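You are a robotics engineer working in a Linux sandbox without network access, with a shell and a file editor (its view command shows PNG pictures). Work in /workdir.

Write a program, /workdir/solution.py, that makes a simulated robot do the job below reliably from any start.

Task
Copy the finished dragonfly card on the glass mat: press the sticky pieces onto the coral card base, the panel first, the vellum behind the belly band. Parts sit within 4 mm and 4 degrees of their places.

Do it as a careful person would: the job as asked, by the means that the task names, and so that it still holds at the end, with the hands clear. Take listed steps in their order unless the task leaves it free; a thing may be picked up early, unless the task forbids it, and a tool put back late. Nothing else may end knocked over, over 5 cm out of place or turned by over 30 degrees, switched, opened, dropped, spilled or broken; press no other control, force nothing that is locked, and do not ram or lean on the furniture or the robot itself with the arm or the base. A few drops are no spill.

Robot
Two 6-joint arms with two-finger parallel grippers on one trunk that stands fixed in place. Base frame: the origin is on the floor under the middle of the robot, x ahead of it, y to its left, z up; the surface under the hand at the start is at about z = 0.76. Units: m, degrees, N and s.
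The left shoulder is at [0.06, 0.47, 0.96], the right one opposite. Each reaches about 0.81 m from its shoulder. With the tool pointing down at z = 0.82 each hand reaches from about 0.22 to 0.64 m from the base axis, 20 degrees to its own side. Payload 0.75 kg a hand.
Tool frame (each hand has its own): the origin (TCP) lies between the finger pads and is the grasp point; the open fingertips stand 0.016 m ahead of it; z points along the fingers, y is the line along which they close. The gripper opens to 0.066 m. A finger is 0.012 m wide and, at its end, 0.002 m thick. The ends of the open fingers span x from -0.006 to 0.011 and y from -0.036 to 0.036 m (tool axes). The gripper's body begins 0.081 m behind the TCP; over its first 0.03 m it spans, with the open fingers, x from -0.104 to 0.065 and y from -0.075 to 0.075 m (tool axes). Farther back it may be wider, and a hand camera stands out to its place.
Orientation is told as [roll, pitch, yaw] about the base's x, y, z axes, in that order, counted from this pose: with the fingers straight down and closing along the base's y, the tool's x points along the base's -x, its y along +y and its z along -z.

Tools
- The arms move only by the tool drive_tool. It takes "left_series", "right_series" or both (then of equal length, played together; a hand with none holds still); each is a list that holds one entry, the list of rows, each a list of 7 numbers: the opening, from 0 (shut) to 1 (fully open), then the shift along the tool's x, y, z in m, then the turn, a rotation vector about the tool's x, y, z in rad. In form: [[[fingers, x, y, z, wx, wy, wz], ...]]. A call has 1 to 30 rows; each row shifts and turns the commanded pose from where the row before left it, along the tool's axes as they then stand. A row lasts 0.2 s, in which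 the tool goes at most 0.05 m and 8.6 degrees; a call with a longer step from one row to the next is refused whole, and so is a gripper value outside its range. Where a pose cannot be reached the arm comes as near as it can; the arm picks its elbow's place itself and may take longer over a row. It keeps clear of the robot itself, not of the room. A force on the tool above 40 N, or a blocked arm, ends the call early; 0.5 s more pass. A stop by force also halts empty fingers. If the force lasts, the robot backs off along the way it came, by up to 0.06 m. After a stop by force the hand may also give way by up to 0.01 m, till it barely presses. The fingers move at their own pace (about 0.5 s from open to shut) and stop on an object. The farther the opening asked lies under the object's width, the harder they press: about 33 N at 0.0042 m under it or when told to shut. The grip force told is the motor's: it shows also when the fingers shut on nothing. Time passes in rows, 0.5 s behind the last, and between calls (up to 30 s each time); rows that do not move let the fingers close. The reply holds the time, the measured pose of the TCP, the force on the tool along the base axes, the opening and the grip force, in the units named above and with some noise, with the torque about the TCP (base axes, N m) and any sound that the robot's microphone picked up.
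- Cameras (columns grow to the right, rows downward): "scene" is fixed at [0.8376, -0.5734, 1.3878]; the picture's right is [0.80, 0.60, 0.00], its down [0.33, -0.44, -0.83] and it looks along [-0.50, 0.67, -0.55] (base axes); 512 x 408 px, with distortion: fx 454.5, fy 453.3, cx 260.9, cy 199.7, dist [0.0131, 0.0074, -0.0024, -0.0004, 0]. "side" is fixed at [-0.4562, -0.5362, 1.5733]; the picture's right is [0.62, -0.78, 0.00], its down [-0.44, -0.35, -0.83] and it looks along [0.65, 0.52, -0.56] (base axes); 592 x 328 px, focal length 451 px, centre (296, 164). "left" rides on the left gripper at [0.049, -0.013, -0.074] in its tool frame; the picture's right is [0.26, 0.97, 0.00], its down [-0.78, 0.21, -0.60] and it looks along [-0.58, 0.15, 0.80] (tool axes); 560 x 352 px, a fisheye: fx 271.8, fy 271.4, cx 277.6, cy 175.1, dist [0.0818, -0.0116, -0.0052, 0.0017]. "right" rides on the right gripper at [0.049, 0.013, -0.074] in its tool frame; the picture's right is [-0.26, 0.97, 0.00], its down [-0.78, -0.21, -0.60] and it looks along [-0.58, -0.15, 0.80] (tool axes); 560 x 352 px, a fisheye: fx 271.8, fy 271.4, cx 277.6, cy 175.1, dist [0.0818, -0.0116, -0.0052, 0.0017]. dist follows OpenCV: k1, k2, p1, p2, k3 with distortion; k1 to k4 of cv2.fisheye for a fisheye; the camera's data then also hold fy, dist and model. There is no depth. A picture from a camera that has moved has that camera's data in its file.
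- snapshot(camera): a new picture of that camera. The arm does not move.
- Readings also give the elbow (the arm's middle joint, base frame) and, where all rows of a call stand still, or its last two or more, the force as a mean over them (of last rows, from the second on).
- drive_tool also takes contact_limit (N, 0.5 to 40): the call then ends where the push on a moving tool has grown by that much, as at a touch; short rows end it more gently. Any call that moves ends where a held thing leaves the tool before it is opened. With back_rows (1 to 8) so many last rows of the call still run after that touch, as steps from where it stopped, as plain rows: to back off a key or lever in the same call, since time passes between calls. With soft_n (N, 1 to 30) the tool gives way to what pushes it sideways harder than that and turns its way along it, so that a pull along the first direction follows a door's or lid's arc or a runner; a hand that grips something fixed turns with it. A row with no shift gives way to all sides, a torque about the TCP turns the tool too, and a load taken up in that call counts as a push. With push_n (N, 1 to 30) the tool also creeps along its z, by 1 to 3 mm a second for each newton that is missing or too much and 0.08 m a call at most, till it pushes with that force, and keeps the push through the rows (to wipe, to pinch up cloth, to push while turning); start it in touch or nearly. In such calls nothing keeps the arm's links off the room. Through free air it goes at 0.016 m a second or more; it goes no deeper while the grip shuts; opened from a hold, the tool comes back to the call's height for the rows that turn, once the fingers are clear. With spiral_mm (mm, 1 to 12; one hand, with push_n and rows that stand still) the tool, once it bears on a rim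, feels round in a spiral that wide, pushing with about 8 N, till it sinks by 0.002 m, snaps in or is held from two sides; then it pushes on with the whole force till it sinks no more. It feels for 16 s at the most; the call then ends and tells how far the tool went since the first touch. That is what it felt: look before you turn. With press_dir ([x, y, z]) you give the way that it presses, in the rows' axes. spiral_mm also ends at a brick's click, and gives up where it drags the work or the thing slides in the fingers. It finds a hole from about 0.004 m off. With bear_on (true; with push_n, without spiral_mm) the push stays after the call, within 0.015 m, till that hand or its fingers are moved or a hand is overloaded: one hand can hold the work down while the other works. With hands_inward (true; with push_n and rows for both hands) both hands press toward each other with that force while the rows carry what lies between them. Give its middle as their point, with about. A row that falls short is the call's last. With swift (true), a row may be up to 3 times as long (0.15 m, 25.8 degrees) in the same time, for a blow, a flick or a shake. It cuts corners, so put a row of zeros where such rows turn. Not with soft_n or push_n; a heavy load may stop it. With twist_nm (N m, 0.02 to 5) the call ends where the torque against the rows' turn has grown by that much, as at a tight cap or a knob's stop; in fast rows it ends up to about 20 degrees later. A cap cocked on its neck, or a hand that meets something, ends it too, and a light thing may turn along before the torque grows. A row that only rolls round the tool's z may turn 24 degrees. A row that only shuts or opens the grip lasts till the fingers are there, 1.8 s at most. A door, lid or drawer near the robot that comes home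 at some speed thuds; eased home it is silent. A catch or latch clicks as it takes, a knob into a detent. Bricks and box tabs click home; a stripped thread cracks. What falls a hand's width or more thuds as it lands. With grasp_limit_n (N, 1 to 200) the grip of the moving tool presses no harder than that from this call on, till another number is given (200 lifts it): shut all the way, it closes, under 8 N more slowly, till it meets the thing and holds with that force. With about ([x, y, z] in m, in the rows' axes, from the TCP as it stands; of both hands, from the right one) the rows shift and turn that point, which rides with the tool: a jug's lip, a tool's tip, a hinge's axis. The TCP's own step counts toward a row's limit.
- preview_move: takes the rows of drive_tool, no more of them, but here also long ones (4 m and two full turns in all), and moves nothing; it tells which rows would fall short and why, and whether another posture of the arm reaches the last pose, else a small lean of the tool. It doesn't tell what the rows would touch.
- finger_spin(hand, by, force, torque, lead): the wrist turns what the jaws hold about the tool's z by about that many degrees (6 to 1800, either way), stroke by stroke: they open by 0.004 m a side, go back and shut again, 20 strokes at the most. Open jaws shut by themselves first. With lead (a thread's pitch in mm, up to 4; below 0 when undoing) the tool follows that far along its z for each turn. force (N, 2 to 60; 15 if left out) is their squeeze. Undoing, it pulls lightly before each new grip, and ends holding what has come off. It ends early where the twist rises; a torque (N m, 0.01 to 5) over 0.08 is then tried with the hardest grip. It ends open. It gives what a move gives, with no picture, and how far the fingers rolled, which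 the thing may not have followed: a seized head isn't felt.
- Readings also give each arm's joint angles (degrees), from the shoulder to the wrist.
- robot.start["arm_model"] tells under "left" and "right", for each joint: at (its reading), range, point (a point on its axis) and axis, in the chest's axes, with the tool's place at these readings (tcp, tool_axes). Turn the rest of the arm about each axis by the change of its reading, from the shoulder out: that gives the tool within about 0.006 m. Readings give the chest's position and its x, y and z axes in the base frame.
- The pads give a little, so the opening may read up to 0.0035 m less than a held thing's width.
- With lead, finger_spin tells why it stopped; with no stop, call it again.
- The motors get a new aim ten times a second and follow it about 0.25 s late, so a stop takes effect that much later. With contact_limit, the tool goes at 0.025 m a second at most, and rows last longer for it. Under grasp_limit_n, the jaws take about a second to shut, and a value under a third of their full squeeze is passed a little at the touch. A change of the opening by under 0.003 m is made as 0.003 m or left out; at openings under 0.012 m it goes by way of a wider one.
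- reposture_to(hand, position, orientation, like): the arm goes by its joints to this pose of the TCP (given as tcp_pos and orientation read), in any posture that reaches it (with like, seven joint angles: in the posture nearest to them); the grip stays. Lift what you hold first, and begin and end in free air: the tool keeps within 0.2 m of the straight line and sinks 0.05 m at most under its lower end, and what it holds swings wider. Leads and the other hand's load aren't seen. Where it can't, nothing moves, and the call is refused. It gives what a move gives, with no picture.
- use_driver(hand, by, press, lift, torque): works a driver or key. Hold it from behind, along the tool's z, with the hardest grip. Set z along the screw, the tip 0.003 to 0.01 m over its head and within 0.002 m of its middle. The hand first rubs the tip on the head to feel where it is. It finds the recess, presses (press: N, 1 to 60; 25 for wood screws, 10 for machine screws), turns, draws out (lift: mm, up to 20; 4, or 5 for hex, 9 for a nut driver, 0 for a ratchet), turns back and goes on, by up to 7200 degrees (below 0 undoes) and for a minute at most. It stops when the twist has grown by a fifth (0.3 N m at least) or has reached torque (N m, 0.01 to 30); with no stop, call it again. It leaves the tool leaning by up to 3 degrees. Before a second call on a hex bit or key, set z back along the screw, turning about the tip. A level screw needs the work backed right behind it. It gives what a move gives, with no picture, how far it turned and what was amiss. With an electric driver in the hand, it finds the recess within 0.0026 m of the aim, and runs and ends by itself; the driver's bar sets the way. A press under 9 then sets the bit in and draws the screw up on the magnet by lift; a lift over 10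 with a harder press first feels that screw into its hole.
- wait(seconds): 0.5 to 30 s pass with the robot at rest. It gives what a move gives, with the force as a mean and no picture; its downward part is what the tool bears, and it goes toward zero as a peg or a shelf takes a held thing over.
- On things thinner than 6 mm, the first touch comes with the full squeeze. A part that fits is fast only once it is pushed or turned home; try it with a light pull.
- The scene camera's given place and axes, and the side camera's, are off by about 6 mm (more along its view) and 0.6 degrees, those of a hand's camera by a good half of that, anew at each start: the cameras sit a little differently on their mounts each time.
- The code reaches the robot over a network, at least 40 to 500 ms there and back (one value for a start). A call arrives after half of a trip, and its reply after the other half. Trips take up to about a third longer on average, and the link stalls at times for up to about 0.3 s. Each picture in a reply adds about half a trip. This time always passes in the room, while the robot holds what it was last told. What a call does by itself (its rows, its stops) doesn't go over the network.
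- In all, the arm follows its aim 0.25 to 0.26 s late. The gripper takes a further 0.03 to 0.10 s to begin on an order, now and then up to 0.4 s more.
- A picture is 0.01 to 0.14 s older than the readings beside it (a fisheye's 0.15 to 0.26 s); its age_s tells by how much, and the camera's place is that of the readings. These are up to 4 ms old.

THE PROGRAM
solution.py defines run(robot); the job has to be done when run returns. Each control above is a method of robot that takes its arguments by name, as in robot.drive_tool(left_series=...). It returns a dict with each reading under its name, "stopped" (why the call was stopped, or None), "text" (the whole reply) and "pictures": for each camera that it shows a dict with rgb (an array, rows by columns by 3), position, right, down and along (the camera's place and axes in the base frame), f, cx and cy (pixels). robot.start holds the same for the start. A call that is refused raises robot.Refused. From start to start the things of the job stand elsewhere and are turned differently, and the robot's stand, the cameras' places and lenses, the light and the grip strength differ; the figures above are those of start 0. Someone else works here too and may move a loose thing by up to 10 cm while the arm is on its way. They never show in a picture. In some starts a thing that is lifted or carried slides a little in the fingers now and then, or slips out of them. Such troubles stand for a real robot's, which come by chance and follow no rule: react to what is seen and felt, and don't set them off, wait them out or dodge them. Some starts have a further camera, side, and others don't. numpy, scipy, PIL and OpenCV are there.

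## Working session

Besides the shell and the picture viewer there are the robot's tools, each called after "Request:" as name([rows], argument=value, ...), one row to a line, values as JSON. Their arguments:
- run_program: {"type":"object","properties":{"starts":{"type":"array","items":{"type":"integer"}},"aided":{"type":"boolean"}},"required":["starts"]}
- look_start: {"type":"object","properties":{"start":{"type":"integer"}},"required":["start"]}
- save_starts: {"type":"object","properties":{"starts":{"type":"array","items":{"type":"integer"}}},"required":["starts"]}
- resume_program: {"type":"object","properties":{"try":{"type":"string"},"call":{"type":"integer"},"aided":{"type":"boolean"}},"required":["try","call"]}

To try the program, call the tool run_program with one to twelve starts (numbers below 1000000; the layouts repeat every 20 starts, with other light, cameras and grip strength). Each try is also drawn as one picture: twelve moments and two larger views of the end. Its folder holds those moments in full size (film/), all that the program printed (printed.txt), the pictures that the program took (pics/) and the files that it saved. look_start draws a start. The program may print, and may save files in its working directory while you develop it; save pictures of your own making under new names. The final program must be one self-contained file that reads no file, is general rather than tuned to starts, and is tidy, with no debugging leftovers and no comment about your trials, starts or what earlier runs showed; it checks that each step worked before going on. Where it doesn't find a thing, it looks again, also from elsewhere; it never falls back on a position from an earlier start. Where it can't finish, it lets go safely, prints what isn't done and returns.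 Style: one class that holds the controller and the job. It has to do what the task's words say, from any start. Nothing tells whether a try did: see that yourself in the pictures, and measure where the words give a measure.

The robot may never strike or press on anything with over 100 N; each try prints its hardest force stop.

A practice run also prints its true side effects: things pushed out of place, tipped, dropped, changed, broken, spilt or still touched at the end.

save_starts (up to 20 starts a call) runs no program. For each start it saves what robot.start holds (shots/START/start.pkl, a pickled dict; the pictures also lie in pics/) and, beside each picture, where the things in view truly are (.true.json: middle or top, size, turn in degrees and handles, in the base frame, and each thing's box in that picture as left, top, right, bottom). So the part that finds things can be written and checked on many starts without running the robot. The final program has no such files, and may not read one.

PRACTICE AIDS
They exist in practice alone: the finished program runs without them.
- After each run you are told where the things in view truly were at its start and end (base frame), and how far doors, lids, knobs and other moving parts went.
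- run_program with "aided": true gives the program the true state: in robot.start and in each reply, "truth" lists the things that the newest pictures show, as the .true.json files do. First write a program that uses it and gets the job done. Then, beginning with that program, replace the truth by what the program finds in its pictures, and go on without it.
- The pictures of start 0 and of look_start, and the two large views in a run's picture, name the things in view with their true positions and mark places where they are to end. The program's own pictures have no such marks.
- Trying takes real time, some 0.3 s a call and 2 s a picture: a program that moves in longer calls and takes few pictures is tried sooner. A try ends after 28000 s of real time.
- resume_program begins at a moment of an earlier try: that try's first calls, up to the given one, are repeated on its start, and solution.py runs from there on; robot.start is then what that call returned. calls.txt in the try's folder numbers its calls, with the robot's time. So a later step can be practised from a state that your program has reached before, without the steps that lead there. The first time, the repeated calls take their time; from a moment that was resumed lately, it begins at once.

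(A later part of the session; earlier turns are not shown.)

```bash
cd /workdir; wc -l job.py spy.py; sed -n 1,420p job.py
```

```text
  958 job.py
   91 spy.py
 1049 total
"""Assemble the dragonfly card: the panel goes on with the left hand, the toppers with the right.

The joints read some degrees off and stick, so the hand cameras lead: each picture is fitted to the known
outlines, and one Kalman filter tracks the joints' offsets, the cameras' mounts and the poses of all things.
A thing's frame lies in the middle of its top face, x to the robot's right and y away from it.
A hand's frame has the tool's axes and lies at the corner of the fingertips that leads when the hand leans.
"""
from contextlib import contextmanager
from types import SimpleNamespace

import cv2
import numpy as np
from numpy.linalg import inv, norm
from scipy.optimize import lsq_linear
from scipy.spatial.transform import Rotation

MM, DEG = 0.001, np.pi / 180
HANDS = ('left', 'right')
JOINTS = [0, 1, 3, 4, 5, 6]
SHOULDER = np.eye(6)[1]
EASY_RANGE = np.radians([(-100, 100), (-60, 65), (30, 165), (-170, 170), (15, 120), (-172, 172)])
STIFFNESS = np.array([43, 130, 227, 10, 37, 10])
TIP = np.array([-1.7, 0, 15.6]) * MM
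PAD_MIDDLE = 5.1 * MM
FULL_OPENING = 66 * MM

TABLE, BOARD_TOP, CARD_TOP, PANEL_TOP, CROSSING, LOOKOUT = 0.760, 0.766, 0.778, 0.800, 0.806, 0.960
POST = 15.8 * MM
PANEL_WIDTH, PANEL_THICKNESS, PANEL_OVERHANG = 123 * MM, 2 * MM, 12 * MM
PANEL_TILT = 32 * DEG
PRESS_FORCE, GRIP_FORCE = 8, 4.5
TRIES = 8

# Outlines of the die-cuts in tenths of a millimetre, counter-clockwise round their middles.
BUTTERFLY = """-44,124 -70,103 -84,74 -78,46 -54,12 -59,8 -92,11 -109,2 -120,-15 -126,-37 -110,-58 -86,-68
    -70,-67 -46,-52 -40,-53 -34,-63 -36,-85 -32,-101 -13,-119 12,-124 34,-109 42,-90 41,-68 24,-40 32,-36
    74,-44 100,-36 118,-16 126,6 126,25 112,44 80,60 64,60 22,41 18,47 22,78 10,100 -18,120"""
SMALL_DRAGONFLY = """193,136 180,141 142,140 106,123 65,91 29,50 21,49 4,64 -16,60 -22,50 -20,33 -25,26
    -100,32 -143,22 -168,9 -192,-18 -194,-35 -179,-47 -149,-55 -125,-55 -84,-46 -81,-53 -99,-83 -103,-123
    -95,-139 -80,-141 -50,-128 -30,-110 -6,-62 -3,-34 5,-28 12,-34 40,-96 51,-133 60,-141 74,-141 82,-133
    82,-121 70,-105 35,-29 35,-13 44,-13 84,-37 126,-46 181,-38 192,-31 194,-22 173,1 146,14 99,21 38,11
    32,25 41,31 109,46 149,68 187,109"""
LARGE_DRAGONFLY = """-249,256 -255,228 -253,209 -238,166 -216,130 -252,115 -263,99 -256,88 -238,76 -221,72
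    -217,64 -275,43 -293,27 -293,15 -281,2 -250,-15 -212,-25 -176,-27 -173,-34 -180,-49 -172,-57 -150,-59
    -126,-54 -80,-24 -70,-27 -136,-212 -154,-233 -156,-247 -148,-261 -128,-267 -111,-257 -108,-227 -44,-62
    -38,-57 -30,-62 -27,-81 -17,-100 14,-123 34,-120 42,-104 41,-85 48,-81 98,-118 151,-137 173,-138
    211,-128 213,-117 205,-86 209,-82 241,-83 248,-77 243,-63 211,-28 273,-3 293,19 283,47 265,67 231,89
    170,105 87,96 10,71 5,79 23,90 32,105 25,132 11,141 -3,142 -19,135 -30,120 -38,119 -82,198 -126,241
    -153,256 -187,266 -223,267"""

# The parts in the order of work, in mm and degrees. colour: the mix of red, green and blue that is higher
# inside the outline than outside; place: the top's middle on the model card; spots: where to press; seat: the
# post on the topper board; grip: x, y and turn; width and depth: of that grip; droop: how far it hangs down.
PARTS = {
    'panel': dict(outline=(123, 173), colour=(1, -1, 0), thickness=2, place=(0, 0, 2),
                  spots=[(0, 0), (0, 60), (0, -60)]),
    'vellum': dict(outline=(123, 27), colour=(0, 0, 1), thickness=0.4, place=(0, -44, 2.5),
                   spots=[(0, 0), (-25, 0), (-50, 0), (25, 0), (50, 0)],
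                   seat=(0, -75), grip=(18, 0, 0), width=27, depth=7, droop=41),
    'band': dict(outline=(123, 27), colour=(0.5, -1, 0), thickness=0.7, place=(0, -44, 3.2),
                 spots=[(0, 0), (-40, 0), (40, 0)], seat=(0, -20), grip=(0, 0, 0), width=26.5, depth=3),
    'large dragonfly': dict(outline=LARGE_DRAGONFLY, colour=(0, 1, 0), thickness=4, place=(-28.5, -28.2, 6.8),
                            spots=[(-3, 5)], seat=(-52, 56), grip=(-4, -4.8, -23.5), width=46.5, depth=4.5),
    'label': dict(outline=(55, 13.5), colour=(-0.75, 0.5, 0.5), thickness=2.5, place=(34.2, 48.7, 4.5),
                  spots=[(0, 0)], seat=(55, 35), grip=(0, 0, 0), width=13, depth=3),
    'small dragonfly': dict(outline=SMALL_DRAGONFLY, colour=(0, 1, 0), thickness=4, place=(32, 11.9, 6),
                            spots=[(3, -1)], seat=(52, 84), grip=(2.9, -3.3, 22.5), width=22.5, depth=4),
    'butterfly': dict(outline=BUTTERFLY, colour=(0, 1, 0), thickness=4, place=(-30.6, 57.1, 6),
                      spots=[(0, 1)], seat=(98, -50), grip=(-0.3, -0.6, -32), width=18.5, depth=4),
}
BASES = {
    'card': dict(outline=(133, 181), colour=(1, -0.5, 0)),
    'board': dict(outline=(240, 200), colour=(0, 0, -1)),
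}

# A finger's silhouette as its camera sees it, in mm (the hand's frame, y counted outward from the pad).
FINGER_EDGES = [((9.85, 2.43, -1.09), (17.24, 17.99, -37.46)),
                ((5.54, 0, -0.1), (0.51, 0, -0.5)),
                ((-0.14, -0.05, -1.04), (-14.8, 4.02, -41.55))]
FINGER_MIDDLE = (4.7, 8, -17.6)
FINGER_SHADOW = [(10.2, 2, 0.3), (10.2, 0, 0.3), (0, 0, -0.1), (-14.8, 4, -41.6), (-29.3, 8, -81.6), (-58.3, 8, -115.6),
                 (-58.3, 90, -115.6), (23.7, 90, -50.6), (23.7, 27, -45.6), (17.2, 18, -37.6)]


def frame(axes, origin):
    return np.vstack([np.column_stack([axes, origin]), [0, 0, 0, 1]])


def rotation(vector):
    return cv2.Rodrigues(np.array(vector, float))[0]


def shift(x=0.0, y=0.0, z=0.0):
    return frame(np.eye(3), [x, y, z])


def turn(x=0.0, y=0.0, z=0.0):
    return frame(rotation([x, y, z]), [0, 0, 0])


def step_of(pose):
    """A pose as shift and rotation vector."""
    return np.r_[pose[:3, 3], Rotation.from_matrix(pose[:3, :3]).as_rotvec()]


def pose_of(step):
    return frame(rotation(step[3:]), step[:3])


def gap(start, goal):
    """The shift and the turn, along the base's axes, from one pose to another."""
    return np.r_[goal[:3, 3] - start[:3, 3], step_of(goal @ inv(start))[3:]]


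def carry(pose, points):
    return points @ pose[:3, :3].T + pose[:3, 3]


def unit(vectors):
    return vectors / (norm(vectors, axis=-1, keepdims=True) + 1e-12)


def level(x, y, z):
    """The frame of a thing that lies square to the robot."""
    return shift(x, y, z) @ turn(z=-90 * DEG)


def levelled(pose):
    return shift(*pose[:3, 3]) @ turn(z=np.arctan2(pose[1, 0], pose[0, 0]))


def leaning(hand, angle=30 * DEG):
    """A hand in the frame of what it touches: the fingers close along y and the wrist leans to its own side."""
    return turn(z=np.pi * (hand == 'left')) @ turn(y=np.pi + angle)


def spread(slide, lift, tilt, spin):
    """The doubt about a flat thing's pose, from millimetres and degrees."""
    return np.array([slide * MM, slide * MM, lift * MM, tilt * DEG, tilt * DEG, spin * DEG])


def eased(count):
    parts = np.linspace(0, 1, count + 1)[1:]
    return parts ** 2 * (3 - 2 * parts)


class CardMaker:
    """A step that goes wrong raises InterruptedError and is tried afresh; a RuntimeError ends the job."""

    def __init__(self, robot):
        self.robot = robot
        self.now = robot.start
        self.arms = {hand: self.make_arm(hand) for hand in HANDS}
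        self.things = {}
        self.slots = {}
        self.doubt = np.zeros((0, 0))
        for hand in HANDS:
            self.add_unknown((hand, 'joints'), np.array([1, 1, 1, 3, 3, 3]) * DEG)
            self.add_unknown((hand, 'camera'), np.repeat([4 * MM, 0.4 * DEG], 3))
        for name, facts in {**BASES, **PARTS}.items():
            self.add_thing(name, **facts)
        self.add_unknown('fingers', np.zeros(6))

    # ---------------------------------------------------------------- kinematics

    def make_arm(self, hand):
        model = self.now['arm_model'][hand]
        chest = np.array(self.now['chest position'])
        picture = self.now['pictures'][hand]
        camera_axes = Rotation.from_matrix(np.transpose([picture['right'], picture['down'], picture['along']]))
        tool_axes = Rotation.from_matrix(np.transpose(model['tool_axes']))
        return SimpleNamespace(
            at=np.radians(model['at'])[JOINTS], limits=np.radians(model['range'])[JOINTS],
            points=np.array(model['point'])[JOINTS] + chest, axes=unit(np.array(model['axis'])[JOINTS]),
            tip=frame(tool_axes.as_matrix(), model['tcp'] + chest) @ shift(*TIP),
            mount=inv(self.reading(hand)) @ frame(camera_axes.as_matrix(), picture['position']), aligned=False,
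            offsets=np.zeros(6), aim=self.reading(hand), grip=1.0,
            slack=np.radians([[0, -0.95, -0.55, 0, 0, 0], [0.15, 1.05, 0.33, 0, 0, 0]]).T,
            slack_doubt=np.array([np.diag([0.5, width]) ** 2 for width in (0.1, 0.4, 0.15, 0, 0, 0)]) * DEG ** 2)

    def reading(self, hand):
        axes = Rotation.from_euler('xyz', self.now[hand + '_orientation'], degrees=True).as_matrix() * [-1, 1, -1]
        return frame(axes, self.now[hand + '_tcp_pos']) @ shift(*TIP)

    def forward(self, hand, angles):
        """The hand's pose at these joint angles, and its Jacobian."""
        arm = self.arms[hand]
        pose, points, axes = np.eye(4), [], []
        for point, axis, angle in zip(arm.points, arm.axes, angles - arm.at):
            points.append(carry(pose, point))
            axes.append(pose[:3, :3] @ axis)
            swing = rotation(axis * angle)
            pose = pose @ frame(swing, point - swing @ point)
        pose = pose @ arm.tip
        return pose, np.hstack([np.cross(axes, pose[:3, 3] - points), axes]).T

    def angles(self, hand):
        """The joint readings, sharpened by the finer reading of the tool's pose."""
        angles = np.radians(self.now[hand + '_joint angles'])[JOINTS]
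        pose, jacobian = self.forward(hand, angles)
        weight = np.repeat([7.0, 1.2], 3)
        system = np.vstack([jacobian * weight[:, None], np.eye(6)])
        target = np.r_[gap(pose, self.reading(hand)) * weight, np.zeros(6)]
        return angles + np.linalg.lstsq(system, target, rcond=None)[0]

    def stance(self, hand, angles=None):
        """The hand's true pose and Jacobian at these readings or the present ones, as far as pictures have shown."""
        return self.forward(hand, (self.angles(hand) if angles is None else angles) + self.arms[hand].offsets)

    def inverse(self, hand, goal, angles=None):
        """The readings that bring the hand nearest to a pose; at the end of a joint's range it tilts."""
        angles = np.clip(self.angles(hand) if angles is None else angles, *EASY_RANGE.T)
        weight = np.array([100, 100, 100, 1, 1, 5])
        for _ in range(40):
            pose, jacobian = self.stance(hand, angles)
            bounds = np.clip(EASY_RANGE.T - angles, -0.2, 0.2)
            change = lsq_linear(jacobian * weight[:, None], gap(pose, goal) * weight, bounds, 'bvls').x
            angles = angles + change
            if np.abs(change).max() < 1e-4:
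                break
        return angles

    def nearest(self, hand, goal):
        return self.stance(hand, self.inverse(hand, goal))[0]

    # ---------------------------------------------------------------- motion

    def command(self, hand, aims, **options):
        arm, rows = self.arms[hand], []
        for aim in aims:
            step = step_of(shift(*TIP) @ inv(arm.aim) @ aim @ shift(*-TIP))
            count = int(max(1, np.ceil(norm(step[:3]) / 0.048), np.ceil(norm(step[3:]) / 0.145)))
            step /= count
            rows += [[arm.grip, *rotation(step[3:] * i).T @ step[:3], *step[3:]] for i in range(count)]
            arm.aim = aim
        for first in range(0, len(rows), 30):
            series = [np.array(rows[first:first + 30]).tolist()]
            self.now = self.robot.drive_tool(**{hand + '_series': series}, **options)
            if self.now['stopped']:
                arm.aim = self.forward(hand, self.aim_for(hand, self.angles(hand), 0))[0]
                arm.slack_doubt[:, 0, 0] += (0.5 * DEG) ** 2
                raise InterruptedError(self.now['stopped'])

    def load_on(self, hand, angles):
        """The shoulder's sag and friction grow with the arm's reach."""
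        reach = norm(self.forward(hand, angles)[1][:2, 0])
        return 1 + SHOULDER * (reach - 0.55) / 0.7

    def aim_for(self, hand, angles, way):
        """A joint rests short of its aim by a sag, and by its friction in the way that it went."""
        arm = self.arms[hand]
        aim = angles + (arm.slack[:, 0] + way * arm.slack[:, 1]) * self.load_on(hand, angles)
        return np.clip(aim, arm.limits[:, 0] + DEG, arm.limits[:, 1] - DEG)

    def follow(self, hand, path, free=True):
        """Lead the joints through a list of readings. In free air they are left relaxed, so that they don't creep."""
        start = mark = self.angles(hand)
        aims, way, run = [], np.zeros(6), np.zeros(6)
        for angles in path:
            moves = np.abs(angles - mark) > 0.03 * DEG
            turned = moves & (np.sign(angles - mark) != way)
            way = np.where(turned, np.sign(angles - mark), way)
            run = np.where(turned, 0, run) + moves * np.abs(angles - mark)
            mark = np.where(moves, angles, mark)
            aims.append(self.aim_for(hand, angles, way))
        aims += [aims[-1]] * 2
        rest = [self.aim_for(hand, path[-1], 0)] * free
        self.command(hand, [self.forward(hand, aim)[0] for aim in aims + rest])
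        if free:
            self.learn_slack(hand, aims[-1], self.angles(hand) - start, way, run)

    def learn_slack(self, hand, aimed, moved, way, run):
        arm, angles = self.arms[hand], self.angles(hand)
        drift = 0.04 * DEG + 0.015 * norm(moved[1:3]) + 0.004 * norm(moved)
        for joint, seen in enumerate((aimed - angles) / self.load_on(hand, angles)):
            sticky = arm.slack[joint, 1] > 0
            row = np.array([1, way[joint]])
            doubt = arm.slack_doubt[joint] + np.diag([1, 0.1 * sticky]) * drift ** 2
            if sticky and run[joint] > 0 and moved[joint] * way[joint] < 0.03 * DEG and abs(moved[joint]) < 0.2 * DEG:
                arm.slack[joint] += np.array([way[joint], 0.5]) * np.clip(run[joint], 0.1 * DEG, 0.2 * DEG) / 2
            elif run[joint] > 0 or not sticky:
                limit = 0.15 * DEG + 0.5 * abs(moved[joint]) if sticky else 2 * DEG
                gain = doubt @ row / (row @ doubt @ row + ((0.08 if sticky else 0.25) * DEG) ** 2)
                arm.slack[joint] += gain * np.clip(seen - row @ arm.slack[joint], -limit, limit)
                doubt = doubt - np.outer(gain, row @ doubt)
            arm.slack[joint, 1] = np.clip(arm.slack[joint, 1], 0.02 * DEG * sticky, 2.5 * DEG)
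            arm.slack_doubt[joint] = doubt

    def glide(self, hand, end, pace=30 * MM):
        """Turn each joint evenly, so that the hand goes by about pace a row."""
        start = self.angles(hand)
        count = int(np.abs(end - start).max() * 0.55 / pace) + 2
        self.follow(hand, start + np.outer(eased(count), end - start))

    def trace(self, hand, poses, free=True):
        path = [self.angles(hand)]
        for pose in poses:
            path.append(self.inverse(hand, pose, path[-1]))
        if norm(gap(self.stance(hand, path[-1])[0], poses[-1])[:3]) > 10 * MM:
            raise InterruptedError(f'the {hand} hand cannot reach there')
        self.follow(hand, path[1:], free)

    def line(self, hand, goal, pace=15 * MM):
        start = self.stance(hand)[0]
        way = gap(start, goal)
        count = int(max(norm(way[:3]), norm(way[3:]) * 0.2) / pace) + 2
        self.trace(hand, [frame(rotation(way[3:] * part) @ start[:3, :3], start[:3, 3] + way[:3] * part)
                          for part in eased(count)])

    def cross(self, hand, goal, pace=20 * MM):
        """Go to a pose by a way that clears all that lies on the table."""
        start = self.stance(hand)[0]
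        if start[2, 3] < CROSSING - 3 * MM:
            self.rise(hand, CROSSING - start[2, 3])
        self.line(hand, shift(z=max(0, CROSSING - goal[2, 3])) @ goal, pace)
        if goal[2, 3] < CROSSING - 3 * MM:
            self.line(hand, goal, 6 * MM)

    def settle(self, hand, goal, within=1 * MM):
        goal = self.nearest(hand, goal)
        for _ in range(6):
            miss = gap(self.stance(hand)[0], goal)
            if norm(miss[:3]) < within and norm(miss[3:]) < DEG:
                return
            self.line(hand, goal, 4 * MM)

    def rise(self, hand, height, pace=4 * MM):
        self.glide(hand, self.angles(hand) + SHOULDER * height / self.stance(hand)[1][2, 1], pace)

    def alight(self, hand, goal):
        """Come down on a pose: the other joints are trimmed first, and the shoulder alone does the last bit."""
        stalls = 0
        for step in range(10):
            angles, end = self.angles(hand), self.inverse(hand, goal)
            end[3:] = np.where(np.abs(end - angles)[3:] < 0.7 * DEG, angles[3:], end[3:])
            pose, jacobian = self.stance(hand, end)
            end[:3] += np.linalg.solve(jacobian[:3, :3], gap(pose, goal)[:3])
            height = (angles - end)[1] * jacobian[2, 1]
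            astray = np.abs(end - angles) * np.maximum(norm(jacobian[:3], axis=0), 0.1) > 0.6 * MM
            astray &= (SHOULDER == 0) & (step < 5) & (height > 2 * MM)
            if height < 0.5 * MM or stalls == 2:
                return
            left = min(height, 5 * MM) if astray.any() else 0.35 * height * (height > 2 * MM)
            end = np.where(astray | (SHOULDER == 1), end + SHOULDER * left / jacobian[2, 1], angles)
            self.glide(hand, end, 3 * MM)
            stalls += left == 0 and (self.angles(hand) - angles)[1] < 0.03 * DEG

    @contextmanager
    def bearing_down(self, hand, force):
        """Bend each joint's spring by its share of a downward force at the fingertips, and ease off afterwards."""
        angles, jacobian = self.angles(hand), self.stance(hand)[1]
        bend = -force * jacobian[2] / STIFFNESS - SHOULDER * 2 * MM / jacobian[2, 1]
        self.follow(hand, angles + np.outer([0.1, 0.3, 0.6, 1], bend), free=False)
        yield
        self.follow(hand, angles + np.outer([1, 0.6, 0.3, 0], bend), free=False)
        self.rise(hand, 12 * MM)

    def set_grip(self, hand, opening, force=200):
        arm = self.arms[hand]
        arm.grip = float(np.clip(opening / FULL_OPENING, 0, 1))
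        self.command(hand, [arm.aim], grasp_limit_n=force)
        return self.now[hand + '_gripper_width']

    def open_wide(self, hand):
        if self.arms[hand].grip < 1:
            self.set_grip(hand, FULL_OPENING)

    def reposture(self, hand, goal):
        """Go to a pose by the robot's own move, after which its commanded pose is known exactly."""
        tool = goal @ shift(*-TIP)
        orientation = Rotation.from_matrix(tool[:3, :3] * [-1, 1, -1]).as_euler('xyz', degrees=True)
        like = np.insert(np.degrees(self.inverse(hand, goal)), 2, 0)
        self.now = self.robot.reposture_to(hand=hand, position=tool[:3, 3].tolist(),
                                           orientation=orientation.tolist(), like=like.tolist())
        self.arms[hand].aim = goal

    # ---------------------------------------------------------------- what is known of hands and things

    def add_unknown(self, name, doubt):
        self.slots[name] = slice(len(self.doubt), len(self.doubt) + 6)
        self.doubt = np.pad(self.doubt, (0, 6))
        self.loosen(name, doubt)

    def loosen(self, name, doubt):
        slot = self.slots[name]
        self.doubt[slot, slot] += np.diag(np.square(doubt))

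    def add_thing(self, name, outline, colour, thickness=0, place=(0, 0, 0), spots=(), seat=(0, 0), grip=(0, 0, 0),
                  width=0, depth=0, droop=0):
        if isinstance(outline, str):
            corners = np.array([pair.split(',') for pair in outline.split()], float) * MM / 10
        else:
            corners = np.array([(1, 1), (-1, 1), (-1, -1), (1, -1)]) * outline * MM / 2
        ring = np.vstack([corners, corners[:1]])
        along = np.r_[0, np.cumsum(norm(np.diff(ring, axis=0), axis=1))]
        marks = np.linspace(0, along[-1], 150, endpoint=False) + along[-1] / 300
        before, points, after = (np.column_stack([np.interp(marks + lead, along, ring[:, 0]),
                                                  np.interp(marks + lead, along, ring[:, 1]), 0 * marks])
                                 for lead in (-0.6 * MM, 0, 0.6 * MM))
        smooth = norm(after - before, axis=1) > 1.1 * MM
        tangents = unit(after - before)[smooth]
        self.things[name] = SimpleNamespace(
            name=name, corners=corners, colour=np.float32(colour), points=points[smooth], tangents=tangents,
            normals=np.cross(tangents, [0, 0, 1]), thickness=thickness * MM, place=shift(*np.array(place) * MM),
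            spots=[shift(x * MM, y * MM) for x, y in spots],
            seat=shift(seat[0] * MM, seat[1] * MM, POST + thickness * MM),
            grip=shift(grip[0] * MM, grip[1] * MM) @ turn(z=grip[2] * DEG), width=width * MM, depth=depth * MM,
            droop=droop * MM, lean=30 * DEG, pose=np.eye(4), holder=None, seated=True)
        self.add_unknown(name, np.zeros(6))

    def put(self, name, pose, doubt, holder=None):
        """Start afresh on a thing's pose, which counts from its holder's hand or from the base."""
        slot = self.slots[name]
        self.doubt[slot, :] = self.doubt[:, slot] = 0
        self.loosen(name, doubt)
        self.things[name].pose, self.things[name].holder = pose, holder

    def where(self, name):
        thing = self.things[name]
        return self.stance(thing.holder)[0] @ thing.pose if thing.holder else thing.pose
```

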